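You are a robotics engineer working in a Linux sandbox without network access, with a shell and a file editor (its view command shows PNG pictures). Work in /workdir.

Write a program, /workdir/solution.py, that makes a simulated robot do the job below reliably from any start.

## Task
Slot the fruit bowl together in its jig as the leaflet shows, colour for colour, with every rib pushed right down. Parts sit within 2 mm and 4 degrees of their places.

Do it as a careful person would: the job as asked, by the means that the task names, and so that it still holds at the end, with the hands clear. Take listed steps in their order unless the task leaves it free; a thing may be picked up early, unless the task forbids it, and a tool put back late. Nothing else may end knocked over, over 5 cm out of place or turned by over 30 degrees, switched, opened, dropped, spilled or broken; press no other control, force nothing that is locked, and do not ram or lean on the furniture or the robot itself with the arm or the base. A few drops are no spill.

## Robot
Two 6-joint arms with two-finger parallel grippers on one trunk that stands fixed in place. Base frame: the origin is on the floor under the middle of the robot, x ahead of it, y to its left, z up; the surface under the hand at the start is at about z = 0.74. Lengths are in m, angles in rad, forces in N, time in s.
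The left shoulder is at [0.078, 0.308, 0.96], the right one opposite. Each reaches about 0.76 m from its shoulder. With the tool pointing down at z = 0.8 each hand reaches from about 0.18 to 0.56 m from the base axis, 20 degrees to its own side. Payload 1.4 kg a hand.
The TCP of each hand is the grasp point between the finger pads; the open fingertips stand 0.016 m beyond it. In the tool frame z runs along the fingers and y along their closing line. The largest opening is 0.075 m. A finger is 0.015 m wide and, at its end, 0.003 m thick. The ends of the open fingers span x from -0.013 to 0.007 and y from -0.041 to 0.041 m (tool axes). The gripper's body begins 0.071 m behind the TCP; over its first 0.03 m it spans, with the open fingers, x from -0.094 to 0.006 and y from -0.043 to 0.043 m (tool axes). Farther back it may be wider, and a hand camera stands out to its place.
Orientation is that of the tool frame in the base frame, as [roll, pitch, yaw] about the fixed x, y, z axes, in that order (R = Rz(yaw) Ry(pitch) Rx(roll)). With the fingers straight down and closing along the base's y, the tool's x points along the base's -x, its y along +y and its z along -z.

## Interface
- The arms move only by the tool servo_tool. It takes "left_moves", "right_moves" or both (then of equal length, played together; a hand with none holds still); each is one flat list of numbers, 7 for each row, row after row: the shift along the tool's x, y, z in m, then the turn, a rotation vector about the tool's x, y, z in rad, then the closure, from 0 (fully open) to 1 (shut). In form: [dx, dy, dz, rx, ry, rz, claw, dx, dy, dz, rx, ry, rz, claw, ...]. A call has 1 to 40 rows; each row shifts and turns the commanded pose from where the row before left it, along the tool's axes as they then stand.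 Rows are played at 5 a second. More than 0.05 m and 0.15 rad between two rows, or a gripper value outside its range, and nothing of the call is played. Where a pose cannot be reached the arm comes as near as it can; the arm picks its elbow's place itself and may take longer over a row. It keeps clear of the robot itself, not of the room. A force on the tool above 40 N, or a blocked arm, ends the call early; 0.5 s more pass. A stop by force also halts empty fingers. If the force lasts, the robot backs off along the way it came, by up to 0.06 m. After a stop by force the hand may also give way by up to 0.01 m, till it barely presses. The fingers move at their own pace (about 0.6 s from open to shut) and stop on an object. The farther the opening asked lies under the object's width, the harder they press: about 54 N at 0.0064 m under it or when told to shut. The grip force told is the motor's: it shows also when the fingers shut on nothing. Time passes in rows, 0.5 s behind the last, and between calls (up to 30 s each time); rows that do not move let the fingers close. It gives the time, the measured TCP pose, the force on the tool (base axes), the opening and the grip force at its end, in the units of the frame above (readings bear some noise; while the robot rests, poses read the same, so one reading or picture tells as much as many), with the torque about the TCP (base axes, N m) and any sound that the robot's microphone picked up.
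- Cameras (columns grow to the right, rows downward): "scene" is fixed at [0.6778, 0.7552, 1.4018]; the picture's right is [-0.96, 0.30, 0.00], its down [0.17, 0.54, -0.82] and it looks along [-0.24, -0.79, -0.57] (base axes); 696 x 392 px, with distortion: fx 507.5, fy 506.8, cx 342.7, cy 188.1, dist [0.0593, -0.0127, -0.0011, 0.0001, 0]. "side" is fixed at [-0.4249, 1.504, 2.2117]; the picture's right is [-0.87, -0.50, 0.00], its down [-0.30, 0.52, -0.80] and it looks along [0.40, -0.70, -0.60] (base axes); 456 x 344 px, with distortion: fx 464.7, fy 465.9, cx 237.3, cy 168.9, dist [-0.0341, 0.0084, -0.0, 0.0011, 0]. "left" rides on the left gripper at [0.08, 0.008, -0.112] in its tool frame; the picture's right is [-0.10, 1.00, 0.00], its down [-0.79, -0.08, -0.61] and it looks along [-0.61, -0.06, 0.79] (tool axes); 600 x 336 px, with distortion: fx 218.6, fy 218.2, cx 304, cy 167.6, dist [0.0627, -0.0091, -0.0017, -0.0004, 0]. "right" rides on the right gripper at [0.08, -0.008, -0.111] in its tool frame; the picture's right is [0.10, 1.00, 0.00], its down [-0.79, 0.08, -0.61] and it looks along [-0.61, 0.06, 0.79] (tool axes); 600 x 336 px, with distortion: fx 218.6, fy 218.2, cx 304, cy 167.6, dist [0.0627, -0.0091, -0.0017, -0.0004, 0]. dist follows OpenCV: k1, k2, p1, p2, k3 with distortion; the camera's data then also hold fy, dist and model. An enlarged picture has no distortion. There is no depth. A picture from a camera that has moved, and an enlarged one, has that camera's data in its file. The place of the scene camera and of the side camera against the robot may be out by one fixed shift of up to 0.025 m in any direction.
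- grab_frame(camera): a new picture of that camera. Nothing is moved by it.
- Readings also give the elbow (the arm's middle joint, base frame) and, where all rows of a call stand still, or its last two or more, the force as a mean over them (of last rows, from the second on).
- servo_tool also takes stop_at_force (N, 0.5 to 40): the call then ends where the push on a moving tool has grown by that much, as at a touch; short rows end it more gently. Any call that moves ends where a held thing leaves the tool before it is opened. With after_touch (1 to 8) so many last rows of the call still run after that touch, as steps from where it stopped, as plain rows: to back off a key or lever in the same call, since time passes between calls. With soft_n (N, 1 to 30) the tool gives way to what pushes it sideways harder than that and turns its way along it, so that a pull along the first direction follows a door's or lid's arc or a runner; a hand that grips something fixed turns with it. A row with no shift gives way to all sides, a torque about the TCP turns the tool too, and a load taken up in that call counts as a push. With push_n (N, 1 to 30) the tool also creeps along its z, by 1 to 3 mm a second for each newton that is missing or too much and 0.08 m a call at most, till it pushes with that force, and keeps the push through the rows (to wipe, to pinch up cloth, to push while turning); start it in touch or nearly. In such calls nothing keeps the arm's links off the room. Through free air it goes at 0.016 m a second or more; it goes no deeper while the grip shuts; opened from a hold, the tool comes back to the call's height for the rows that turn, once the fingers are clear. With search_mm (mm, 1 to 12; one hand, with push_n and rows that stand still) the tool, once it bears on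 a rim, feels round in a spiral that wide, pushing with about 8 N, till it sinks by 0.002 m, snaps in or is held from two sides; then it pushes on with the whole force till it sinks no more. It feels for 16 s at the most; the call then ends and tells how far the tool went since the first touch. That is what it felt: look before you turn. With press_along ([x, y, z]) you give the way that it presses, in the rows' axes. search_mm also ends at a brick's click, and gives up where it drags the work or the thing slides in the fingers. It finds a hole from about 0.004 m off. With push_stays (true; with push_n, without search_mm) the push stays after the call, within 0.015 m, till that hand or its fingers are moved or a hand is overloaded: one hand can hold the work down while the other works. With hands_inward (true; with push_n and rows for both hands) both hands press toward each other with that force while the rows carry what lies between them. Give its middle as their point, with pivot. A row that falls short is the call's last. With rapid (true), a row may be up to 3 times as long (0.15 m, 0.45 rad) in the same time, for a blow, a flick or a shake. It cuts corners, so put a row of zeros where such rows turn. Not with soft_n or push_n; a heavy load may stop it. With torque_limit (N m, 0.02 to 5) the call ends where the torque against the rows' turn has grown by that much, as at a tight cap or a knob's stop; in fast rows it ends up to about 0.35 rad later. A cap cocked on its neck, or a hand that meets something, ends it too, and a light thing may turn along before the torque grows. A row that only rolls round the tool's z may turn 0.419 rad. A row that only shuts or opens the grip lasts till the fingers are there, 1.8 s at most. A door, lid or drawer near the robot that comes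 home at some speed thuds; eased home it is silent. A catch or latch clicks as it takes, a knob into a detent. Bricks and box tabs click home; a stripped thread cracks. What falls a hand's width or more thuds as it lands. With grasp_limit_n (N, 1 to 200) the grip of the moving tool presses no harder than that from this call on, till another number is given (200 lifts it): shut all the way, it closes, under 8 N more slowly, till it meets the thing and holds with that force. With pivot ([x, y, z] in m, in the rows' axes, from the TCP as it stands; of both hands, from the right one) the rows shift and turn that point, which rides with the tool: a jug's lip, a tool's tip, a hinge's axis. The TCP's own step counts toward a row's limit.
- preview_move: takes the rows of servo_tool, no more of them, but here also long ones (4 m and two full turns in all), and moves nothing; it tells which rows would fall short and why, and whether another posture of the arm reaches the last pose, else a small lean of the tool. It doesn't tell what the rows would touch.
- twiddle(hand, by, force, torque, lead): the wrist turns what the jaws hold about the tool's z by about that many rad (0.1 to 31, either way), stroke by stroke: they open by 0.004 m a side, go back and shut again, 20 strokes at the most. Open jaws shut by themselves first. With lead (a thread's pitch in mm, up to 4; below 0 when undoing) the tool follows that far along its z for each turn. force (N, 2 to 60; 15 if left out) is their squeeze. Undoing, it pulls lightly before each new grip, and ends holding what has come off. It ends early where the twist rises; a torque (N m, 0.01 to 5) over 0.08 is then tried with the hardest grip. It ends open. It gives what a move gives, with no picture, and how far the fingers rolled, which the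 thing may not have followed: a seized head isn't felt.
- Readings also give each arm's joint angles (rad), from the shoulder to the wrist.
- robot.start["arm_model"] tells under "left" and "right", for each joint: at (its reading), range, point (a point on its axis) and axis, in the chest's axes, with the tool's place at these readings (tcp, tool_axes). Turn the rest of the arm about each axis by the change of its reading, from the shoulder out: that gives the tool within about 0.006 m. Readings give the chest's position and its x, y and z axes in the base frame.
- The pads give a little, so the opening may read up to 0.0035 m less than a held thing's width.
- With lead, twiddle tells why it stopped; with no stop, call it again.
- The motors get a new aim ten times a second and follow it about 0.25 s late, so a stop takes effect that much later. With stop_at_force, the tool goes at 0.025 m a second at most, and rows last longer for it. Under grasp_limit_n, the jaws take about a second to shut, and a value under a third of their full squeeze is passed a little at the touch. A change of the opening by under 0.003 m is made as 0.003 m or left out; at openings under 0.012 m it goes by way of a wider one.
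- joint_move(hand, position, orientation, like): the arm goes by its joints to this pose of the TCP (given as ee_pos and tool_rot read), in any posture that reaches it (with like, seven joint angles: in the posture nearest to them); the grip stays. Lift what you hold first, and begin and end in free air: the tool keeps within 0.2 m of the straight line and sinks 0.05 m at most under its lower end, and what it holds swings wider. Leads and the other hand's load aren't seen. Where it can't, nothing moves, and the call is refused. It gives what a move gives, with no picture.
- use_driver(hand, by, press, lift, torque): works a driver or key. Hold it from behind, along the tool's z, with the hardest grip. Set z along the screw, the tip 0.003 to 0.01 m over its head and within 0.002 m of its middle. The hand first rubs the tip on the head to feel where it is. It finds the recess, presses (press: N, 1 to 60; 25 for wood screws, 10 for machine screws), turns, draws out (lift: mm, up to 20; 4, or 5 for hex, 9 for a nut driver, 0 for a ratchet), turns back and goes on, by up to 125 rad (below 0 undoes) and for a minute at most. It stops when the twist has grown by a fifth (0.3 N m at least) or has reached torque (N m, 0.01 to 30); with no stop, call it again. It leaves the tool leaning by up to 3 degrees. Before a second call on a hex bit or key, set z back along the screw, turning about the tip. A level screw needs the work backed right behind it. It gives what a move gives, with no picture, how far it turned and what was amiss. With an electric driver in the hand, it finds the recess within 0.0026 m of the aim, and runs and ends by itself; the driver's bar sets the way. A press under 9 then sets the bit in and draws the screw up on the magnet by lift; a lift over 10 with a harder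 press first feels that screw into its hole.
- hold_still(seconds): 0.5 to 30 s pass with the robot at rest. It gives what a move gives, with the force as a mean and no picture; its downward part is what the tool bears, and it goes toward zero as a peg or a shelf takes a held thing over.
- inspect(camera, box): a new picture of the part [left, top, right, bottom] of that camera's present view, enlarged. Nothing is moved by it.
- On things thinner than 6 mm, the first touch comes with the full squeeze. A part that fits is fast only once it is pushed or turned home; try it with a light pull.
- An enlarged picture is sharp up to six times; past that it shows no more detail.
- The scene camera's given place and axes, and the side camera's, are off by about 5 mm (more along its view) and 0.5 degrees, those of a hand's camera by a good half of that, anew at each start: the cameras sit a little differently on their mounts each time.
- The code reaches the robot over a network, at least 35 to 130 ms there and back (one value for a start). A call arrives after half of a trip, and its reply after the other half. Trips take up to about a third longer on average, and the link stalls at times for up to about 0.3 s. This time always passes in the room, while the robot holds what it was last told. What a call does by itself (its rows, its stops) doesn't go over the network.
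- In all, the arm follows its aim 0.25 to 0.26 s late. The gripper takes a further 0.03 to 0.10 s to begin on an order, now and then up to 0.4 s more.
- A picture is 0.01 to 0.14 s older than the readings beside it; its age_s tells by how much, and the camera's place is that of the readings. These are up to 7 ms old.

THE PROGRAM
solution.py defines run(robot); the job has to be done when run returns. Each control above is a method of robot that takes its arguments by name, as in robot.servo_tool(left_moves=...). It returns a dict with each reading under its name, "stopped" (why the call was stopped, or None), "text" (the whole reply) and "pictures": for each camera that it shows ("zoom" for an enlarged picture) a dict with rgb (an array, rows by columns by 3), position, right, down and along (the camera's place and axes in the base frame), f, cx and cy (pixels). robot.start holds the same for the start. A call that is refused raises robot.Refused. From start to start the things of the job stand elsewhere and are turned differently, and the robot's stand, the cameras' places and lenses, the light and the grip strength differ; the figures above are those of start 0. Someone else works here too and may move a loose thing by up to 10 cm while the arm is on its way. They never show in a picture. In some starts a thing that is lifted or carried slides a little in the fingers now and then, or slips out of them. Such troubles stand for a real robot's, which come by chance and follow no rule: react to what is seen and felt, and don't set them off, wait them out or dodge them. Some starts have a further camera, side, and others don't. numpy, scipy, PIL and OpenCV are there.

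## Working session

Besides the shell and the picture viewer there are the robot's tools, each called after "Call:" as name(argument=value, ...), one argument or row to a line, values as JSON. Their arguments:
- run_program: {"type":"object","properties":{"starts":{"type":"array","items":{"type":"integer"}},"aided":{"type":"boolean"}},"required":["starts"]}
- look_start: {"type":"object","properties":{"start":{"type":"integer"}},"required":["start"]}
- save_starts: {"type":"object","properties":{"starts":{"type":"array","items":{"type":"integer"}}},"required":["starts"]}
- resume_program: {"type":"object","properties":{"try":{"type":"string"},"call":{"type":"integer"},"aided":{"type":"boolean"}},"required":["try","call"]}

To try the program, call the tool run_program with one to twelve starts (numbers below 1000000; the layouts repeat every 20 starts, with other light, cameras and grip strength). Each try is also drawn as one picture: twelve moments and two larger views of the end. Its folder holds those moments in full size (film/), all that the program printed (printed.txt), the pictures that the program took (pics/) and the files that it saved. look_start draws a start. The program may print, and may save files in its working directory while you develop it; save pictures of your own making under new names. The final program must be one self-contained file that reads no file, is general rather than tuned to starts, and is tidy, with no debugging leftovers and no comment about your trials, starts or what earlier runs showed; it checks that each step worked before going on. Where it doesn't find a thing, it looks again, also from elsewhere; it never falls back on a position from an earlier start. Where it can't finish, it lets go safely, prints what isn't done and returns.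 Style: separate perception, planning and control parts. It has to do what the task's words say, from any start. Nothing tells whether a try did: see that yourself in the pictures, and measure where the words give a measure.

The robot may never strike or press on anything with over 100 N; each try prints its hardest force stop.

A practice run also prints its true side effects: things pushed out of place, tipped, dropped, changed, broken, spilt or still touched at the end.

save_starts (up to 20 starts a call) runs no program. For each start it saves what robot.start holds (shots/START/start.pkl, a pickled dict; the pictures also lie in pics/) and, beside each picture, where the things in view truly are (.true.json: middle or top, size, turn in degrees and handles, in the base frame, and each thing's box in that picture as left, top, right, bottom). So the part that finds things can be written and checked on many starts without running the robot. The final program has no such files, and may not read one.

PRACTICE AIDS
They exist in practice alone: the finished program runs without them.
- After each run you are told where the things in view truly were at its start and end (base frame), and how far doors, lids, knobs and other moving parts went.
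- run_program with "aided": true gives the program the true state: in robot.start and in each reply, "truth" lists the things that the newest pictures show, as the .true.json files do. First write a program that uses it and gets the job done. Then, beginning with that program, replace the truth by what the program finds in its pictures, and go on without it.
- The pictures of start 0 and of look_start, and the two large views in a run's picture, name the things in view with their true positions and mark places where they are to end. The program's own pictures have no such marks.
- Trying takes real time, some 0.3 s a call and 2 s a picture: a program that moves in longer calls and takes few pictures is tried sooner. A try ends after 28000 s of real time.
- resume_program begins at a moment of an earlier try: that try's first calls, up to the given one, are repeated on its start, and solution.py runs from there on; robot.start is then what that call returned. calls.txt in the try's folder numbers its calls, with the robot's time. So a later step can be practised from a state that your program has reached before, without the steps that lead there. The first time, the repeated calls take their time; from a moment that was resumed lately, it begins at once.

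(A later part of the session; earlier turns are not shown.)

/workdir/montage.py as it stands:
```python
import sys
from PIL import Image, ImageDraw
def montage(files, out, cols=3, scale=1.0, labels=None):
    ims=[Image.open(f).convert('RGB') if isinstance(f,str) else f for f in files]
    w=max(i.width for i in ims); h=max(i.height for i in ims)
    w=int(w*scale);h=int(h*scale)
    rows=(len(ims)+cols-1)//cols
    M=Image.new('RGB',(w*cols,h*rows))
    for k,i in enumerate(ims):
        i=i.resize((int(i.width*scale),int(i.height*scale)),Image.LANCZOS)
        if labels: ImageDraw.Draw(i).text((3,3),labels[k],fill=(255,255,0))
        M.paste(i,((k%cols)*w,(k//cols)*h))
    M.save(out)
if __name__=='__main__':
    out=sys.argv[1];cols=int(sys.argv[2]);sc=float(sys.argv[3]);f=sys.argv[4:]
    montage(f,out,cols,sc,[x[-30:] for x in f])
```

Call:
run_program(
  starts=[5],
)

```text
start 5: the program ran to its end; ended at 1 s after 8 calls; force stops 0; side effects: none; picture: runs/002_start5/film.png
truly, at the start (base frame, m): long maple rib middle [0.558, 0.203, 0.785], turned -6.0 degrees; long padauk rib middle [0.568, 0.298, 0.785], turned -6.0 degrees; long walnut rib middle [0.551, 0.139, 0.785], turned -6.0 degrees; long walnut rib middle [0.561, 0.235, 0.785], turned -6.0 degrees; long padauk rib middle [0.555, 0.171, 0.785], turned -6.0 degrees; long maple rib middle [0.565, 0.267, 0.785], turned -6.0 degrees; short maple rib middle [0.499, -0.356, 0.785], turned -6.0 degrees; short oak rib middle [0.509, -0.26, 0.784], turned -6.0 degrees; short padauk rib middle [0.493, -0.42, 0.784], turned -6.0 degrees; short walnut rib middle [0.506, -0.292, 0.784], turned -6.0 degrees; short padauk rib middle [0.513, -0.229, 0.784], turned -6.0 degrees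; short oak rib middle [0.496, -0.388, 0.784], turned -6.0 degrees; short maple rib middle [0.503, -0.324, 0.785], turned -6.0 degrees
truly, at the end (base frame, m): long maple rib middle [0.558, 0.203, 0.785], turned -6.0 degrees; long padauk rib middle [0.568, 0.298, 0.785], turned -6.0 degrees; long walnut rib middle [0.551, 0.139, 0.785], turned -6.0 degrees; long walnut rib middle [0.561, 0.235, 0.785], turned -6.0 degrees; long padauk rib middle [0.555, 0.171, 0.785], turned -6.0 degrees; long maple rib middle [0.565, 0.267, 0.785], turned -6.0 degrees; short maple rib middle [0.499, -0.356, 0.785], turned -6.0 degrees; short oak rib middle [0.509, -0.26, 0.784], turned -6.0 degrees; short padauk rib middle [0.493, -0.42, 0.784], turned -6.0 degrees; short walnut rib middle [0.506, -0.292, 0.784], turned -6.0 degrees; short padauk rib middle [0.513, -0.229, 0.784], turned -6.0 degrees; short oak rib middle [0.496, -0.388, 0.784], turned -6.0 degrees; short maple rib middle [0.503, -0.324, 0.785], turned -6.0 degrees
{'position': array([0.0278, 0.4401, 1.6087]), 'right': array([-0.7618, -0.6479,  0.    ]), 'down': array([-0.4557,  0.5358, -0.7108]), 'along': array([ 0.4605, -0.5415, -0.7034]), 'f': 881.6, 'cx': 561.3, 'cy': 264.1, 'age_s': 0.032, 'rgb': (390, 696, 3)}
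{'position': array([0.0278, 0.4401, 1.6087]), 'right': array([-0.7618, -0.6479,  0.    ]), 'down': array([-0.4557,  0.5358, -0.7108]), 'along': array([ 0.4605, -0.5415, -0.7034]), 'f': 1765.6, 'cx': 954.1, 'cy': 350.5, 'age_s': 0.041, 'rgb': (390, 696, 3)}
{'position': array([0.0278, 0.4401, 1.6087]), 'right': array([-0.7618, -0.6479,  0.    ]), 'down': array([-0.4557,  0.5358, -0.7108]), 'along': array([ 0.4605, -0.5415, -0.7034]), 'f': 1764.4, 'cx': 712.9, 'cy': 480.3, 'age_s': 0.037, 'rgb': (390, 696, 3)}
{'position': array([0.0278, 0.4401, 1.6087]), 'right': array([-0.7618, -0.6479,  0.    ]), 'down': array([-0.4557,  0.5358, -0.7108]), 'along': array([ 0.4605, -0.5415, -0.7034]), 'f': 1759.5, 'cx': 808.7, 'cy': 156.0, 'age_s': 0.023, 'rgb': (390, 696, 3)}
{'position': array([0.0278, 0.4401, 1.6087]), 'right': array([-0.7618, -0.6479,  0.    ]), 'down': array([-0.4557,  0.5358, -0.7108]), 'along': array([ 0.4605, -0.5415, -0.7034]), 'f': 1759.5, 'cx': 583.4, 'cy': 318.1, 'age_s': 0.053, 'rgb': (390, 696, 3)}
{'position': array([0.0278, 0.4401, 1.6087]), 'right': array([-0.7618, -0.6479,  0.    ]), 'down': array([-0.4557,  0.5358, -0.7108]), 'along': array([ 0.4605, -0.5415, -0.7034]), 'f': 1407.4, 'cx': 406.6, 'cy': 47.1, 'age_s': 0.039, 'rgb': (390, 696, 3)}
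{'position': array([0.0278, 0.4401, 1.6087]), 'right': array([-0.7618, -0.6479,  0.    ]), 'down': array([-0.4557,  0.5358, -0.7108]), 'along': array([ 0.4605, -0.5415, -0.7034]), 'f': 1623.0, 'cx': 176.9, 'cy': 263.8, 'age_s': 0.025, 'rgb': (390, 696, 3)}
{'position': array([0.0278, 0.4401, 1.6087]), 'right': array([-0.7618, -0.6479,  0.    ]), 'down': array([-0.4557,  0.5358, -0.7108]), 'along': array([ 0.4605, -0.5415, -0.7034]), 'f': 1309.1, 'cx': 712.5, 'cy': -100.6, 'age_s': 0.054, 'rgb': (390, 696, 3)}
2.42 times; it has an f, cx and cy of its own
```

```bash
cd /workdir; ls -R runs/002_start5; cat runs/002_start5/calls.txt; python3 montage.py m1.png 2 1.3 runs/002_start5/pics/*zoom*.png
```

```text
runs/002_start5:
calls.txt
film
film.png
pics
printed.txt
solution.py

runs/002_start5/film:
00_0s.png
01_0s.png
02_0s.png
03_0s.png
04_0s.png
05_0s.png
06_1s.png
07_1s.png
08_1s.png
09_1s.png
10_1s.png
11_1s.png

runs/002_start5/pics:
000_left.json
000_left.png
000_right.json
000_right.png
000_scene.json
000_scene.png
000_side.json
000_side.png
001_zoom.json
001_zoom.png
002_zoom.json
002_zoom.png
003_zoom.json
003_zoom.png
004_zoom.json
004_zoom.png
005_zoom.json
005_zoom.png
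006_zoom.json
006_zoom.png
007_zoom.json
007_zoom.png
008_zoom.json
008_zoom.png
1 0.1 s inspect
2 0.2 s inspect
3 0.3 s inspect
4 0.5 s inspect
5 0.6 s inspect
6 0.7 s inspect
7 0.8 s inspect
8 0.9 s inspect
```

View /workdir/m1.png

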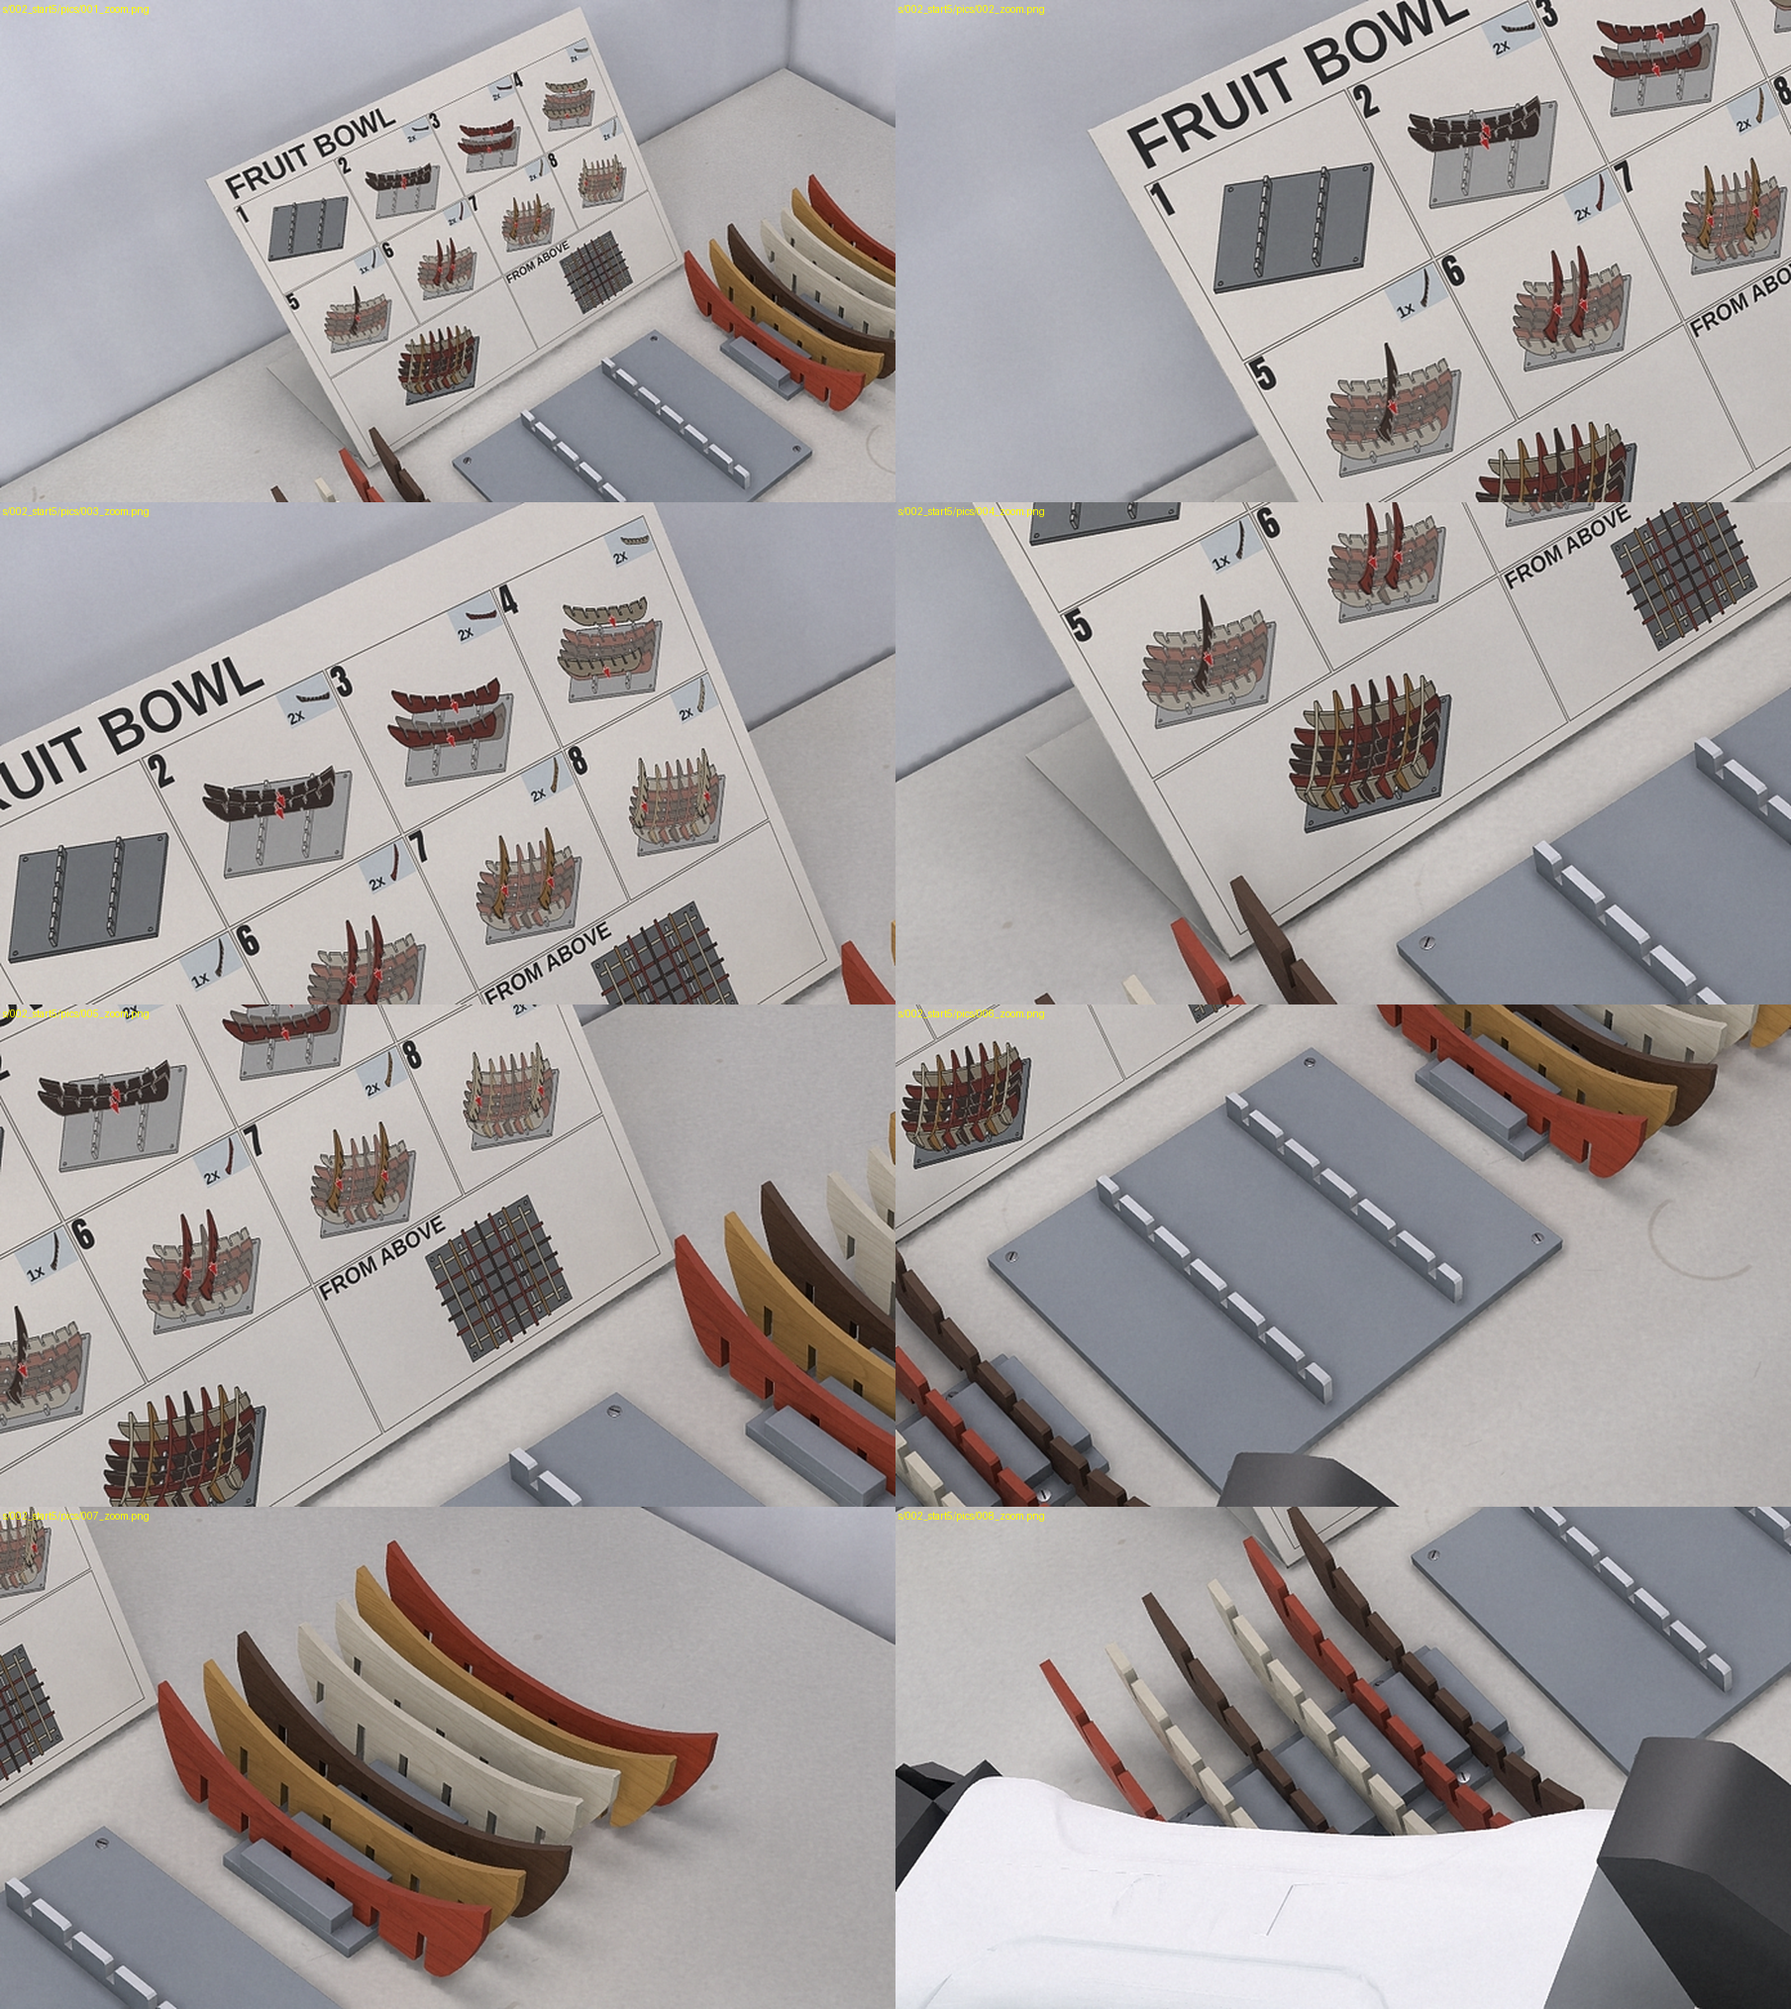

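View /workdir/runs/002_start5/film.png

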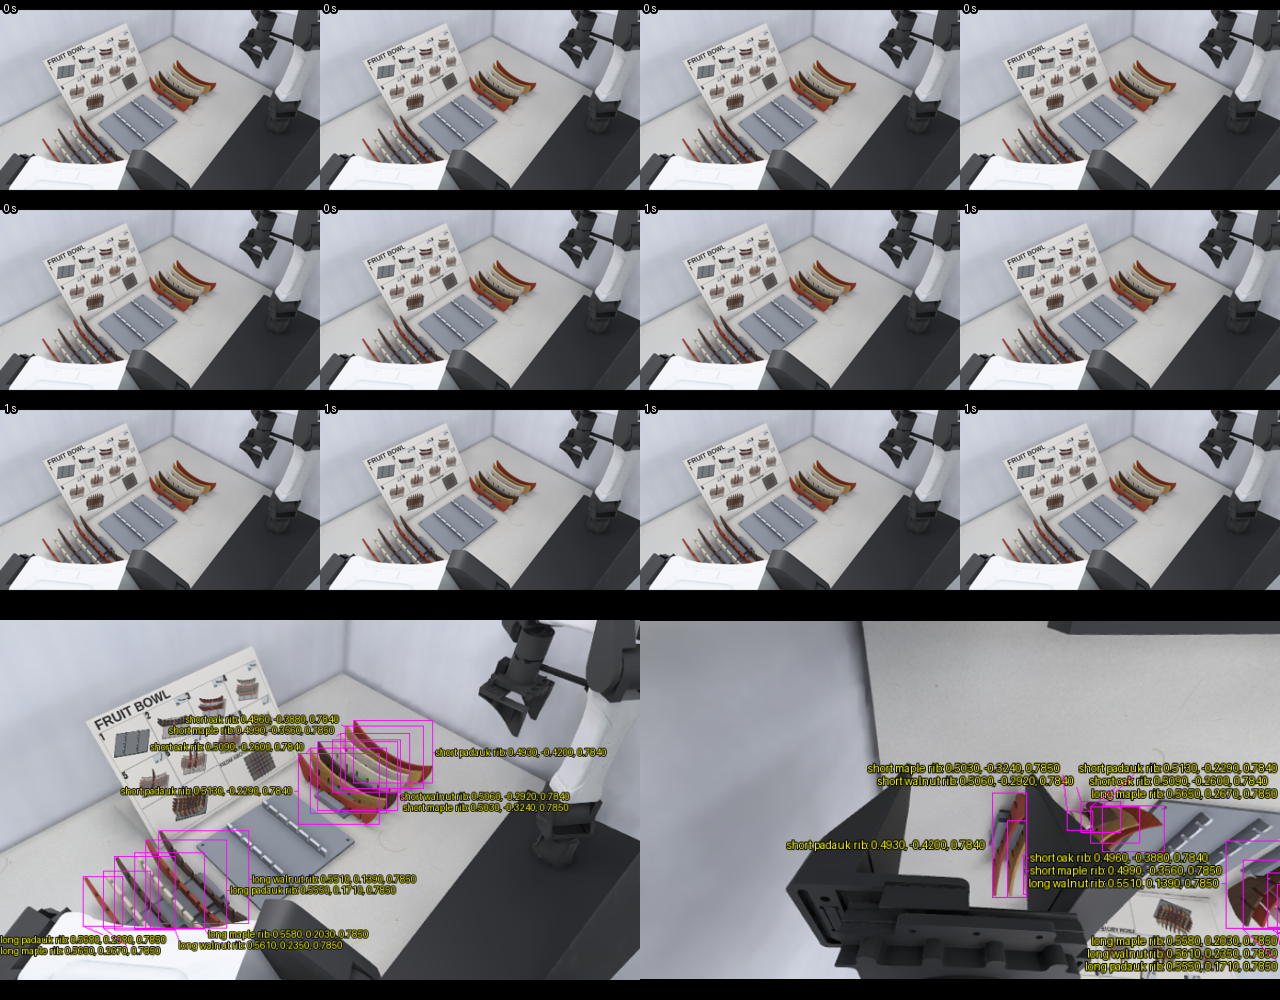

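```bash
cd /workdir; cat > geo.py <<'E'
import numpy as np, json, cv2
def loadcam(f):
    c=json.load(open(f))
    return c
def ray(c,uv):
    uv=np.asarray(uv,float).reshape(-1,2)
    K=np.array([[c['f'],0,c['cx']],[0,c.get('fy',c['f']),c['cy']],[0,0,1]])
    n=cv2.undistortPoints(uv.reshape(-1,1,2),K,np.array(c.get('dist',[0,0,0,0,0]),float)).reshape(-1,2)
    R=np.array([c['right'],c['down'],c['along']]).T
    return (R@np.c_[n,np.ones(len(n))].T).T
def onz(c,uv,z):
    d=ray(c,uv);p=np.array(c['position'])
    return p+d*((z-p[2])/d[:,2])[:,None]
E
python3 -c "
from geo import *
c=loadcam('runs/002_start5/pics/006_zoom.json')
pts=(np.array([[1323,1072],[1553,1249],[1021,1268],[1324,1057],[1577,1252],[998,1270]])-[904,1014])/1.3
P=onz(c,pts,0.748);print(P, (P[1]+P[2])/2, np.linalg.norm(P[0]-P[1]),np.linalg.norm(P[0]-P[2]))
c=loadcam('runs/002_start5/pics/007_zoom.json')
pts=(np.array([[163,1698],[492,1924],[395,1556],[722,1750]])-[0,1521])/1.3
P=onz(c,pts,0.82);print(P,(P[0]+P[1])/2,(P[2]+P[3])/2)
"
cat > solution.py <<'E'
import numpy as np, time
def show(r,tag):
    print(tag,r['t'],r['left_ee_pos'],r['left_tool_rot'],r['left_ft_force'],r['left_width'],r['stopped'],list(r.get('pictures',{})),round(time.time()-T0,1))
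def run(robot):
    global T0
    T0=time.time()
    print([x for x in dir(robot) if not x.startswith('_')])
    r=robot.servo_tool(left_moves=[0,0,0,0,0,0,0]); print(r['text']); show(r,'zero')
    for i in range(2):
        r=robot.servo_tool(left_moves=[0,0,0,0,0,0,0]); show(r,'zero')
    r=robot.servo_tool(left_moves=[-0.03,0,0,0,0,0,0]*4); show(r,'fw')
    for i in range(2):
        r=robot.servo_tool(left_moves=[0,0,0,0,0,0,0]); show(r,'zero')
    for i in range(6):
        r=robot.servo_tool(left_moves=[-0.001,0,0,0,0,0,0]); show(r,'x+1')
    for i in range(10):
        r=robot.servo_tool(left_moves=[0.001,0,0,0,0,0,0]); show(r,'x-1')
    for i in range(8):
        r=robot.servo_tool(left_moves=[0,0.001,0,0,0,0,0]); show(r,'y+1')
    for i in range(10):
        r=robot.servo_tool(left_moves=[0,-0.001,0,0,0,0,0]); show(r,'y-1')
    r=robot.preview_move(left_moves=[-0.3,0,0,0,0,0,0]); print(r)
    r=robot.hold_still(seconds=2);print(r['text']); show(r,'hold')
    r=robot.grab_frame(camera='left');print(r['text'],r.keys()); print(time.time()-T0)
    r=robot.inspect(camera='left',box=[200,100,400,212]);print(r['text'],r.keys()); print(time.time()-T0)
E
```

```text
[[ 0.64920282 -0.17727154  0.748     ]
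 [ 0.43763547 -0.1552651   0.748     ]
 [ 0.67347892  0.06487287  0.748     ]
 [ 0.65850663 -0.18830572  0.748     ]
 [ 0.42504386 -0.16286136  0.748     ]
 [ 0.6828646   0.07489229  0.748     ]] [ 0.55555719 -0.04519611  0.748     ] 0.21270878284061606 0.2433582659261513
[[ 0.6618329  -0.24576769  0.82      ]
 [ 0.4124529  -0.22116447  0.82      ]
 [ 0.64257821 -0.44161186  0.82      ]
 [ 0.39244009 -0.41562053  0.82      ]] [ 0.5371429  -0.23346608  0.82      ] [ 0.51750915 -0.42861619  0.82      ]
```

Call:
run_program(
  starts=[0],
)

```text
start 0: the program ran to its end; ended at 34 s after 44 calls; force stops 0; side effects: none; picture: runs/003_start0/film.png
truly, at the start (base frame, m): long maple rib middle [0.558, 0.203, 0.785], turned -6.0 degrees; long padauk rib middle [0.568, 0.298, 0.785], turned -6.0 degrees; long walnut rib middle [0.551, 0.139, 0.785], turned -6.0 degrees; long walnut rib middle [0.561, 0.235, 0.785], turned -6.0 degrees; long padauk rib middle [0.555, 0.171, 0.785], turned -6.0 degrees; long maple rib middle [0.565, 0.267, 0.785], turned -6.0 degrees; short maple rib middle [0.499, -0.356, 0.785], turned -6.0 degrees; short oak rib middle [0.509, -0.26, 0.784], turned -6.0 degrees; short padauk rib middle [0.493, -0.42, 0.784], turned -6.0 degrees; short walnut rib middle [0.506, -0.292, 0.784], turned -6.0 degrees; short padauk rib middle [0.513, -0.229, 0.784], turned -6.0 degrees; short oak rib middle [0.496, -0.388, 0.784], turned -6.0 degrees; short maple rib middle [0.503, -0.324, 0.785], turned -6.0 degrees
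truly, at the end (base frame, m): long maple rib middle [0.558, 0.203, 0.785], turned -6.0 degrees; long padauk rib middle [0.568, 0.298, 0.785], turned -6.0 degrees; long walnut rib middle [0.551, 0.139, 0.785], turned -6.0 degrees; long walnut rib middle [0.561, 0.235, 0.785], turned -6.0 degrees; long padauk rib middle [0.555, 0.171, 0.785], turned -6.0 degrees; long maple rib middle [0.565, 0.267, 0.785], turned -6.0 degrees; short maple rib middle [0.499, -0.356, 0.785], turned -6.0 degrees; short oak rib middle [0.509, -0.26, 0.784], turned -6.0 degrees; short padauk rib middle [0.493, -0.42, 0.784], turned -6.0 degrees; short walnut rib middle [0.506, -0.292, 0.784], turned -6.0 degrees; short padauk rib middle [0.513, -0.229, 0.784], turned -6.0 degrees; short oak rib middle [0.496, -0.388, 0.784], turned -6.0 degrees; short maple rib middle [0.503, -0.324, 0.785], turned -6.0 degrees
0.4034, 0.428, 0.9603] [3.14, -0.014, -3.136] [-1.8, -1.2, -1.3] 0.0749 None [] 17.1
y-1 24.2 [0.4035, 0.4279, 0.9604] [3.14, -0.014, -3.136] [-1.3, -1.2, 0.1] 0.0749 None [] 17.6
y-1 24.9 [0.4041, 0.4266, 0.9603] [3.14, -0.014, -3.138] [-2.8, -0.5, -1.8] 0.0749 None [] 18.1
y-1 25.8 [0.4038, 0.4275, 0.9605] [3.14, -0.012, -3.136] [1.3, -0.8, 0.2] 0.0749 None [] 18.6
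y-1 26.5 [0.404, 0.4268, 0.9605] [3.14, -0.014, -3.138] [0.6, 1.4, -1.3] 0.0749 None [] 19.1
y-1 27.2 [0.4043, 0.4263, 0.9606] [3.14, -0.012, -3.14] [1.4, 0.8, -0.1] 0.0749 None [] 19.8
y-1 28.0 [0.4044, 0.4261, 0.9605] [3.14, -0.012, -3.14] [3.7, 1.7, 0.4] 0.0749 None [] 20.1
y-1 28.8 [0.4044, 0.4261, 0.9604] [3.14, -0.012, -3.14] [2.3, 0.9, 0.4] 0.0749 None [] 20.6
y-1 29.5 [0.4044, 0.4251, 0.9604] [3.14, -0.012, -3.14] [1.9, 1.6, 0.6] 0.0749 None [] 21.0
y-1 30.3 [0.4042, 0.4249, 0.9602] [3.14, -0.014, -3.14] [2.5, 1.9, 0.8] 0.0749 None [] 21.4
y-1 31.0 [0.4045, 0.4235, 0.9601] [3.14, -0.014, -3.14] [3.0, 0.9, 0.7] 0.0749 None [] 21.9
{'stopped': None, 'text': 'left hand would fall short: row 1 (row 1: joint 4 at its end (1 is at the shoulder); short by 0.256 m and 0.0 rad; no clear posture reaches the last pose from here)', 'left hand would fall short': 'row 1 (row 1: joint 4 at its end (1 is at the shoulder); short by 0.256 m and 0.0 rad; no clear posture reaches the last pose from here)', 'pictures': {}}
t: 33.6
left_ee_pos: [0.4045, 0.4234, 0.9601]
left_tool_rot: [3.14, -0.014, -3.14]
left_ft_force: [3.0, 1.5, 1.3]
left_mean force: [3.01, 1.38, 0.78]
left_wrist_torque: [0.01, 0.0, -0.02]
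left_width: 0.0749
left_grip_force: 0.1
left_joint angles: [-0.305, 0.555, 0.0, 1.196, 1.403, 1.576, -0.304]
left_elbow: [0.2121, 0.3479, 1.1839]
right_ee_pos: [0.2307, -0.4965, 1.0255]
right_tool_rot: [-3.126, -0.001, 3.14]
right_ft_force: [-0.5, 0.5, -0.7]
right_mean force: [0.1, 0.1, -0.1]
right_wrist_torque: [-0.03, 0.01, -0.02]
right_width: 0.0749
right_grip_force: 0.0
right_joint angles: [-0.735, 0.077, 0.0, 1.566, 1.491, 1.583, -0.733]
right_elbow: [0.0898, -0.327, 1.223]
chest position: [-0.0001, 0.0001, 0.9602]
chest axes: [[1.0, 0.0, 0.0], [0.0, 1.0, 0.0], [0.0, 0.0, 1.0]]
hold 33.6 [0.4045, 0.4234, 0.9601] [3.14, -0.014, -3.14] [3.0, 1.5, 1.3] 0.0749 None [] 23.3
taken dict_keys(['stopped', 'text', 'taken', 'pictures'])
24.063705921173096
2.97 times; it has an f, cx and cy of its own dict_keys(['stopped', 'text', '2.97 times; it has an f, cx and cy of its own', 'pictures'])
24.45524287223816
```

```bash
cd /workdir; head -70 runs/003_start0/printed.txt
```

```text
['Refused', 'start']
t: 0.8
left_ee_pos: [0.2889, 0.4227, 0.9636]
left_tool_rot: [3.134, 0.0, -3.138]
left_ft_force: [-0.1, 0.0, 0.4]
left_mean force: [-0.25, -0.1, 0.23]
left_wrist_torque: [-0.01, 0.0, 0.01]
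left_width: 0.0749
left_grip_force: 0.0
left_joint angles: [-0.419, 0.103, 0.0, 1.782, 1.253, 1.578, -0.415]
left_elbow: [0.103, 0.3191, 1.2231]
right_ee_pos: [0.2307, -0.4966, 1.0255]
right_tool_rot: [-3.126, -0.001, 3.14]
right_ft_force: [-0.7, -0.5, 0.5]
right_mean force: [0.31, 0.03, -0.05]
right_wrist_torque: [0.01, 0.0, 0.02]
right_width: 0.0749
right_grip_force: 0.0
right_joint angles: [-0.735, 0.077, 0.0, 1.566, 1.491, 1.583, -0.733]
right_elbow: [0.0898, -0.327, 1.223]
left joints allow a turn about the tool's z of: [1.571, -2.618]
chest position: [-0.0001, 0.0001, 0.9602]
chest axes: [[1.0, 0.0, 0.0], [0.0, 1.0, 0.0], [0.0, 0.0, 1.0]]
zero 0.8 [0.2889, 0.4227, 0.9636] [3.134, 0.0, -3.138] [-0.1, 0.0, 0.4] 0.0749 None [] 0.6
zero 1.5 [0.2889, 0.4227, 0.9636] [3.134, 0.0, -3.138] [0.3, -0.1, -1.2] 0.0749 None [] 1.2
zero 2.3 [0.2889, 0.4227, 0.9636] [3.134, 0.0, -3.138] [0.1, -0.4, 0.8] 0.0749 None [] 1.7
fw 3.6 [0.4072, 0.4247, 0.9644] [3.135, 0.007, -3.14] [-5.6, -1.7, -2.2] 0.0749 None [] 2.7
zero 4.4 [0.4077, 0.4248, 0.9643] [3.133, 0.01, -3.14] [-3.3, -1.1, -1.3] 0.0749 None [] 3.2
zero 5.2 [0.4077, 0.4246, 0.9645] [3.133, 0.01, -3.14] [-4.1, -0.2, -1.1] 0.0749 None [] 3.7
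x+1 5.9 [0.4085, 0.425, 0.9649] [3.135, 0.009, -3.14] [-5.3, -1.4, -1.2] 0.0749 None [] 4.6
x+1 6.7 [0.4096, 0.425, 0.9646] [3.133, 0.009, -3.14] [-3.3, -1.9, -1.3] 0.0749 None [] 5.2
x+1 7.4 [0.4113, 0.4254, 0.9654] [3.135, 0.009, -3.14] [-3.2, -0.1, -1.1] 0.0749 None [] 5.8
x+1 8.2 [0.4114, 0.4254, 0.9654] [3.133, 0.009, -3.14] [-3.2, -0.5, -0.4] 0.0749 None [] 6.4
x+1 8.9 [0.4122, 0.425, 0.9658] [3.135, 0.007, -3.14] [-5.5, -1.2, -1.6] 0.0749 None [] 7.0
x+1 9.7 [0.4127, 0.4252, 0.9658] [3.135, 0.009, -3.14] [-2.9, 0.1, -1.4] 0.0749 None [] 7.5
x-1 10.5 [0.4129, 0.4248, 0.9658] [3.135, 0.009, -3.14] [-3.0, -1.3, -0.2] 0.0749 None [] 8.0
x-1 11.2 [0.4131, 0.4247, 0.9659] [3.133, 0.009, -3.14] [-0.7, -0.2, -0.5] 0.0749 None [] 8.9
x-1 12.0 [0.413, 0.4248, 0.9659] [3.133, 0.009, -3.14] [1.4, 1.1, 0.3] 0.0749 None [] 9.4
x-1 12.7 [0.412, 0.4244, 0.9649] [3.135, 0.005, -3.14] [2.6, 2.2, 1.6] 0.0749 None [] 9.9
x-1 13.5 [0.4108, 0.4241, 0.9634] [3.137, -0.002, -3.14] [4.8, 2.0, 2.2] 0.0749 None [] 10.4
x-1 14.2 [0.4092, 0.424, 0.9622] [3.138, -0.007, -3.14] [2.3, 1.3, 0.6] 0.0749 None [] 11.0
x-1 15.0 [0.4077, 0.4232, 0.9602] [-3.141, -0.014, -3.14] [3.1, 1.6, 1.7] 0.0749 None [] 11.5
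x-1 15.8 [0.407, 0.4235, 0.9595] [-3.141, -0.016, -3.138] [3.7, 1.9, 1.2] 0.0749 None [] 11.9
x-1 16.5 [0.4059, 0.4232, 0.9601] [-3.141, -0.016, -3.138] [2.8, 0.7, 0.8] 0.0749 None [] 12.7
x-1 17.4 [0.4049, 0.4227, 0.9605] [-3.141, -0.016, -3.138] [5.1, 2.3, 1.7] 0.0749 None [] 13.3
y+1 18.1 [0.4044, 0.4234, 0.9597] [-3.141, -0.016, -3.136] [2.6, 0.5, 1.1] 0.0749 None [] 13.7
y+1 18.9 [0.4042, 0.4239, 0.9597] [-3.141, -0.016, -3.136] [1.3, -0.5, 0.8] 0.0749 None [] 14.1
y+1 19.6 [0.4041, 0.4239, 0.9599] [-3.141, -0.016, -3.136] [2.0, 0.3, 0.7] 0.0749 None [] 14.7
y+1 20.4 [0.4039, 0.4241, 0.9598] [-3.141, -0.018, -3.136] [-2.4, -0.7, -2.5] 0.0749 None [] 15.2
y+1 21.1 [0.4037, 0.4254, 0.9598] [-3.141, -0.016, -3.136] [0.4, -0.4, 0.2] 0.0749 None [] 15.8
y+1 21.9 [0.4035, 0.4262, 0.96] [-3.141, -0.016, -3.136] [-0.1, -1.0, -0.7] 0.0749 None [] 16.5
y+1 22.6 [0.4037, 0.4267, 0.9601] [3.14, -0.014, -3.136] [-1.0, -0.7, -1.4] 0.0749 None [] 16.8
y+1 23.4 [0.4034, 0.428, 0.9603] [3.14, -0.014, -3.136] [-1.8, -1.2, -1.3] 0.0749 None [] 17.1
y-1 24.2 [0.4035, 0.4279, 0.9604] [3.14, -0.014, -3.136] [-1.3, -1.2, 0.1] 0.0749 None [] 17.6
y-1 24.9 [0.4041, 0.4266, 0.9603] [3.14, -0.014, -3.138] [-2.8, -0.5, -1.8] 0.0749 None [] 18.1
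y-1 25.8 [0.4038, 0.4275, 0.9605] [3.14, -0.012, -3.136] [1.3, -0.8, 0.2] 0.0749 None [] 18.6
y-1 26.5 [0.404, 0.4268, 0.9605] [3.14, -0.014, -3.138] [0.6, 1.4, -1.3] 0.0749 None [] 19.1
y-1 27.2 [0.4043, 0.4263, 0.9606] [3.14, -0.012, -3.14] [1.4, 0.8, -0.1] 0.0749 None [] 19.8
y-1 28.0 [0.4044, 0.4261, 0.9605] [3.14, -0.012, -3.14] [3.7, 1.7, 0.4] 0.0749 None [] 20.1
y-1 28.8 [0.4044, 0.4261, 0.9604] [3.14, -0.012, -3.14] [2.3, 0.9, 0.4] 0.0749 None [] 20.6
y-1 29.5 [0.4044, 0.4251, 0.9604] [3.14, -0.012, -3.14] [1.9, 1.6, 0.6] 0.0749 None [] 21.0
y-1 30.3 [0.4042, 0.4249, 0.9602] [3.14, -0.014, -3.14] [2.5, 1.9, 0.8] 0.0749 None [] 21.4
y-1 31.0 [0.4045, 0.4235, 0.9601] [3.14, -0.014, -3.14] [3.0, 0.9, 0.7] 0.0749 None [] 21.9
{'stopped': None, 'text': 'left hand would fall short: row 1 (row 1: joint 4 at its end (1 is at the shoulder); short by 0.256 m and 0.0 rad; no clear posture reaches the last pose from here)', 'left hand would fall short': 'row 1 (row 1: joint 4 at its end (1 is at the shoulder); short by 0.256 m and 0.0 rad; no clear posture reaches the last pose from here)', 'pictures': {}}
t: 33.6
left_ee_pos: [0.4045, 0.4234, 0.9601]
left_tool_rot: [3.14, -0.014, -3.14]
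left_ft_force: [3.0, 1.5, 1.3]
left_mean force: [3.01, 1.38, 0.78]
left_wrist_torque: [0.01, 0.0, -0.02]
```

```bash
cd /workdir; cat > kin.py <<'E'
import numpy as np
from scipy.spatial.transform import Rotation as Rot
def rv(v): return Rot.from_rotvec(v).as_matrix()
def rpy(a): return Rot.from_euler('xyz',a).as_matrix()
class Kin:
    def __init__(s,start,side):
        m=start['arm_model'][side]
        keep=[i for i,a in enumerate(m['axis']) if np.linalg.norm(a)>0.5]
        s.keep=keep
        s.at=np.array(m['at'])[keep]; s.rng=np.array(m['range'])[keep]
        s.pt=np.array(m['point'])[keep]+np.array(start['chest position']); ax=np.array(m['axis'])[keep]; s.ax=ax/np.linalg.norm(ax,axis=1)[:,None]
        s.tcp=np.array(m['tcp'])+np.array(start['chest position'])
        U,_,V=np.linalg.svd(np.array(m['tool_axes']).T); s.R0=U@V
    def fk(s,q,full=False):
        R=np.eye(3);t=np.zeros(3);A=[];P=[]
        for i in range(6):
            A.append(R@s.ax[i]);P.append(R@s.pt[i]+t)
            Ri=rv(s.ax[i]*(q[i]-s.at[i]))
            t=t+R@(s.pt[i]-Ri@s.pt[i]);R=R@Ri
        p=R@s.tcp+t;R=R@s.R0
        if full:
            A=np.array(A);P=np.array(P)
            return p,R,np.r_[np.cross(A,p-P).T,A.T],P
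        return p,R
    def ik(s,p,R,q0=None,it=60):
        q=s.at.copy() if q0 is None else np.array(q0,float)
        for k in range(it):
            p1,R1,J,_=s.fk(q,True)
            e=np.r_[p-p1,0.3*Rot.from_matrix(R@R1.T).as_rotvec()]
            if np.linalg.norm(e)<1e-5:break
            J[3:]*=0.3
            dq=np.linalg.solve(J.T@J+1e-4*np.eye(6),J.T@e)
            dq*=min(1,0.4/np.abs(dq).max())
            q=np.clip(q+dq,s.rng[:,0],s.rng[:,1])
        return q,np.linalg.norm(e)
def tool(yaw,tilt):
    """tool pointing down; yaw = heading of the tool's -x; tilt>0 swings the fingers toward the heading"""
    return rv([0,0,yaw])@rv([0,-tilt,0])@np.diag([-1.,1,-1])
E
cat > reach.py <<'E'
import pickle
from kin import *
np.set_printoptions(precision=3,suppress=True,linewidth=200)
d=pickle.load(open('shots/0/start.pkl','rb'))
K={s:Kin(d,s) for s in('left','right')}
print(K['left'].fk(np.array([-0.305, 0.555, 1.196, 1.403, 1.576, -0.304])))
print(K['left'].fk(np.array([0,0,0,0,np.pi/2,0]),True)[3],K['left'].fk(np.array([0,0,0,0,np.pi/2,0])))
a=np.radians(-6);u=np.array([np.cos(a),np.sin(a),0]);v=np.array([-u[1],u[0],0])
for dy in (0,-0.1):
  C=np.array([0.532,-0.045+dy,0.79])
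  for side in K:
    for slot in (-0.085,0.017,0.051,0.085):
      for hd in (90,-90):
        out=[]
        for tilt in (-60,-45,-30,-15,0,15,30,45,60):
            R=tool(a+np.radians(hd),np.radians(tilt))
            best=None
            for q7 in (-1.5,1.5):
                q0=K[side].at.copy();q0[5]=q7
                q,e=K[side].ik(C+slot*u,R,q0)
                if best is None or e<best[1]:best=(q,e)
            q,e=best
            out.append(f'{tilt}:'+(f'ok(el{q[2]:.2f})' if e<1e-3 else f'{e*1000:.0f}mm'))
        print(dy,side,slot,hd,' '.join(out))
E
python3 reach.py
```

```text
(array([0.405, 0.423, 0.96 ]), array([[-1.   , -0.001, -0.013],
       [-0.001,  1.   ,  0.001],
       [ 0.013,  0.001, -1.   ]]))
[[ 0.06   0.3    0.919]
 [ 0.08   0.3    0.96 ]
 [ 0.08   0.3    1.224]
 [ 0.02   0.3    1.469]
 [-0.02   0.3    1.543]
 [ 0.02   0.3    1.579]] (array([0.064, 0.3  , 1.71 ]), array([[ 1., -0., -0.],
       [ 0.,  1.,  0.],
       [ 0., -0.,  1.]]))
0 left -0.085 90 -60:17mm -45:ok(el1.60) -30:ok(el1.49) -15:ok(el1.31) 0:14mm 15:42mm 30:105mm 45:142mm 60:175mm
0 left -0.085 -90 -60:195mm -45:136mm -30:85mm -15:40mm 0:8mm 15:ok(el0.91) 30:ok(el1.24) 45:ok(el1.47) 60:ok(el1.65)
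0 left 0.017 90 -60:ok(el0.84) -45:ok(el0.69) -30:1mm -15:21mm 0:43mm 15:63mm 30:95mm 45:129mm 60:161mm
0 left 0.017 -90 -60:224mm -45:172mm -30:131mm -15:103mm 0:78mm 15:54mm 30:28mm 45:2mm 60:ok(el0.81)
0 left 0.051 90 -60:12mm -45:22mm -30:33mm -15:50mm 0:73mm 15:86mm 30:110mm 45:141mm 60:173mm
0 left 0.051 -90 -60:235mm -45:185mm -30:151mm -15:130mm 0:109mm 15:83mm 30:58mm 45:33mm 60:13mm
0 left 0.085 90 -60:41mm -45:51mm -30:63mm -15:76mm 0:100mm 15:114mm 30:132mm 45:156mm 60:185mm
0 left 0.085 -90 -60:224mm -45:202mm -30:181mm -15:162mm 0:137mm 15:110mm 30:85mm 45:63mm 60:43mm
0 right -0.085 90 -60:194mm -45:129mm -30:68mm -15:11mm 0:ok(el0.96) 15:ok(el1.32) 30:ok(el1.59) 45:ok(el1.80) 60:ok(el1.97)
0 right -0.085 -90 -60:49mm -45:18mm -30:13mm -15:22mm 0:41mm 15:70mm 30:103mm 45:154mm 60:191mm
0 right 0.017 90 -60:184mm -45:140mm -30:97mm -15:66mm 0:39mm 15:9mm 30:ok(el0.86) 45:ok(el1.17) 60:ok(el1.38)
0 right 0.017 -90 -60:15mm -45:ok(el1.32) -30:ok(el1.18) -15:ok(el0.96) 0:7mm 15:49mm 30:96mm 45:141mm 60:179mm
0 right 0.051 90 -60:192mm -45:158mm -30:117mm -15:87mm 0:66mm 15:35mm 30:6mm 45:ok(el0.83) 60:ok(el1.11)
0 right 0.051 -90 -60:5mm -45:ok(el1.03) -30:ok(el0.85) -15:ok(el0.41) 0:23mm 15:53mm 30:89mm 45:140mm 60:179mm
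0 right 0.085 90 -60:228mm -45:174mm -30:138mm -15:111mm 0:92mm 15:63mm 30:36mm 45:10mm 60:ok(el0.71)
0 right 0.085 -90 -60:ok(el0.76) -45:ok(el0.55) -30:9mm -15:28mm 0:48mm 15:70mm 30:101mm 45:135mm 60:167mm
-0.1 left -0.085 90 -60:97mm -45:56mm -30:43mm -15:45mm 0:64mm 15:95mm 30:136mm 45:178mm 60:220mm
-0.1 left -0.085 -90 -60:237mm -45:182mm -30:136mm -15:104mm 0:72mm 15:35mm 30:ok(el0.46) 45:ok(el1.06) 60:ok(el1.35)
-0.1 left 0.017 90 -60:69mm -45:39mm -30:45mm -15:71mm 0:99mm 15:131mm 30:153mm 45:185mm 60:218mm
-0.1 left 0.017 -90 -60:269mm -45:230mm -30:193mm -15:168mm 0:144mm 15:109mm 30:76mm 45:45mm 60:17mm
-0.1 left 0.051 90 -60:77mm -45:63mm -30:72mm -15:96mm 0:122mm 15:148mm 30:172mm 45:198mm 60:228mm
-0.1 left 0.051 -90 -60:292mm -45:241mm -30:214mm -15:194mm 0:155mm 15:129mm 30:101mm 45:72mm 60:47mm
-0.1 left 0.085 90 -60:96mm -45:87mm -30:100mm -15:116mm 0:151mm 15:164mm 30:190mm 45:216mm 60:241mm
-0.1 left 0.085 -90 -60:306mm -45:258mm -30:245mm -15:218mm 0:190mm 15:159mm 30:129mm 45:101mm 60:75mm
-0.1 right -0.085 90 -60:168mm -45:77mm -30:ok(el0.78) -15:ok(el1.16) 0:ok(el1.42) 15:ok(el1.62) 30:ok(el1.78) 45:ok(el1.90) 60:ok(el1.99)
-0.1 right -0.085 -90 -60:ok(el1.94) -45:ok(el1.94) -30:ok(el1.90) -15:ok(el1.81) 0:ok(el1.68) 15:10mm 30:52mm 45:93mm 60:168mm
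-0.1 right 0.017 90 -60:150mm -45:108mm -30:60mm -15:28mm 0:ok(el0.25) 15:ok(el0.88) 30:ok(el1.11) 45:ok(el1.26) 60:ok(el1.36)
-0.1 right 0.017 -90 -60:ok(el1.31) -45:ok(el1.30) -30:ok(el1.26) -15:ok(el1.16) 0:ok(el0.98) 15:ok(el0.64) 30:95mm 45:120mm 60:142mm
-0.1 right 0.051 90 -60:168mm -45:103mm -30:78mm -15:49mm 0:27mm 15:5mm 30:ok(el0.73) 45:ok(el0.95) 60:ok(el1.08)
-0.1 right 0.051 -90 -60:ok(el1.00) -45:ok(el1.00) -30:ok(el0.94) -15:ok(el0.80) 0:ok(el0.44) 15:20mm 30:48mm 45:114mm 60:147mm
-0.1 right 0.085 90 -60:184mm -45:134mm -30:97mm -15:71mm 0:57mm 15:34mm 30:19mm 45:1mm 60:ok(el0.63)
-0.1 right 0.085 -90 -60:ok(el0.45) -45:ok(el0.44) -30:2mm -15:14mm 0:28mm 15:42mm 30:67mm 45:91mm 60:121mm
```

```bash
cd /workdir; cat > lib0.py <<'E'
import numpy as np, time, pickle, json
from scipy.spatial.transform import Rotation as Rot
np.set_printoptions(precision=4,suppress=True,linewidth=200)
def rv(v): return Rot.from_rotvec(v).as_matrix()
def rpy(a): return Rot.from_euler('xyz',a).as_matrix()
def tool(yaw,tilt,lean=0):
    return rv([0,0,np.radians(yaw)])@rv([np.radians(lean),0,0])@rv([0,-np.radians(tilt),0])@np.diag([-1.,1,-1])
class Hand:
    def __init__(s,robot,side):
        s.robot=robot;s.side=side;s.r=robot.start
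        s.p=np.array(s.r[side+'_ee_pos']);s.R=rpy(s.r[side+'_tool_rot']);s.claw=1-s.r[side+'_width']/0.075
        s.claw=min(1,max(0,s.claw))
    def pose(s): return np.array(s.r[s.side+'_ee_pos']),rpy(s.r[s.side+'_tool_rot'])
    def go(s,p=None,R=None,claw=None,step=0.04,still=1,**kw):
        p=s.p if p is None else np.array(p,float);R=s.R if R is None else R
        if claw is not None:s.claw=claw
        w=Rot.from_matrix(s.R.T@R).as_rotvec()
        n=int(max(1,np.ceil(np.linalg.norm(p-s.p)/step),np.ceil(np.linalg.norm(w)/0.13)))
        rows=[];Rk=s.R
        for k in range(n):
            rows+=list(Rk.T@(p-s.p)/n)+list(w/n)+[s.claw];Rk=Rk@rv(w/n)
        rows+=[0,0,0,0,0,0,s.claw]*still
        s.r=s.robot.servo_tool(**{s.side+'_moves':[float(x) for x in rows]},**kw)
        s.p=p;s.R=R
        q,Q=s.pose()
        print(s.side,'t',s.r['t'],'cmd',p,'err mm',(q-p)*1000,'deg',np.degrees(Rot.from_matrix(Q@R.T).as_rotvec()),'F',s.r[s.side+'_ft_force'],'w',s.r[s.side+'_width'],'q',s.r[s.side+'_joint angles'],s.r['stopped'])
        return s.r
E
cat > body.py <<'E'
def run(robot):
    L=Hand(robot,'left');R=Hand(robot,'right')
    for box in ([230,310,346,375],[320,305,436,370],[270,325,386,390],[230,125,350,190],[245,185,361,250],[228,240,344,305],[300,235,416,300]):
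        robot.inspect(camera='scene',box=box)
    # right camera looks at the jig and at the long rack's inner face
    R.go([0.36,-0.20,0.95],tool(30,15))
    robot.grab_frame(camera='right')
    R.go([0.43,-0.10,0.87],tool(0,20))
    robot.grab_frame(camera='right')
    robot.inspect(camera='right',box=[200,0,400,112]);robot.inspect(camera='right',box=[350,0,550,112])
    R.go([0.50,-0.06,0.88],tool(84,25))
    robot.grab_frame(camera='right')
    for box in ([200,0,400,112],[200,90,400,202],[250,20,350,76],[250,70,350,126]): robot.inspect(camera='right',box=box)
    R.go([0.36,-0.25,0.95],tool(0,0))
    L.go([0.45,0.03,0.90],tool(-96,25))
    robot.grab_frame(camera='left')
    for box in ([200,0,400,112],[200,90,400,202],[100,0,300,112]): robot.inspect(camera='left',box=box)
    # grippers seen from each other
    L.go([0.36,0.05,0.92],tool(0,0))
    R.go([0.36,-0.10,0.98],tool(90,65))
    robot.grab_frame(camera='right');robot.grab_frame(camera='left');robot.grab_frame(camera='scene')
E
cat lib0.py body.py > solution.py
```

```text
(no output)
```

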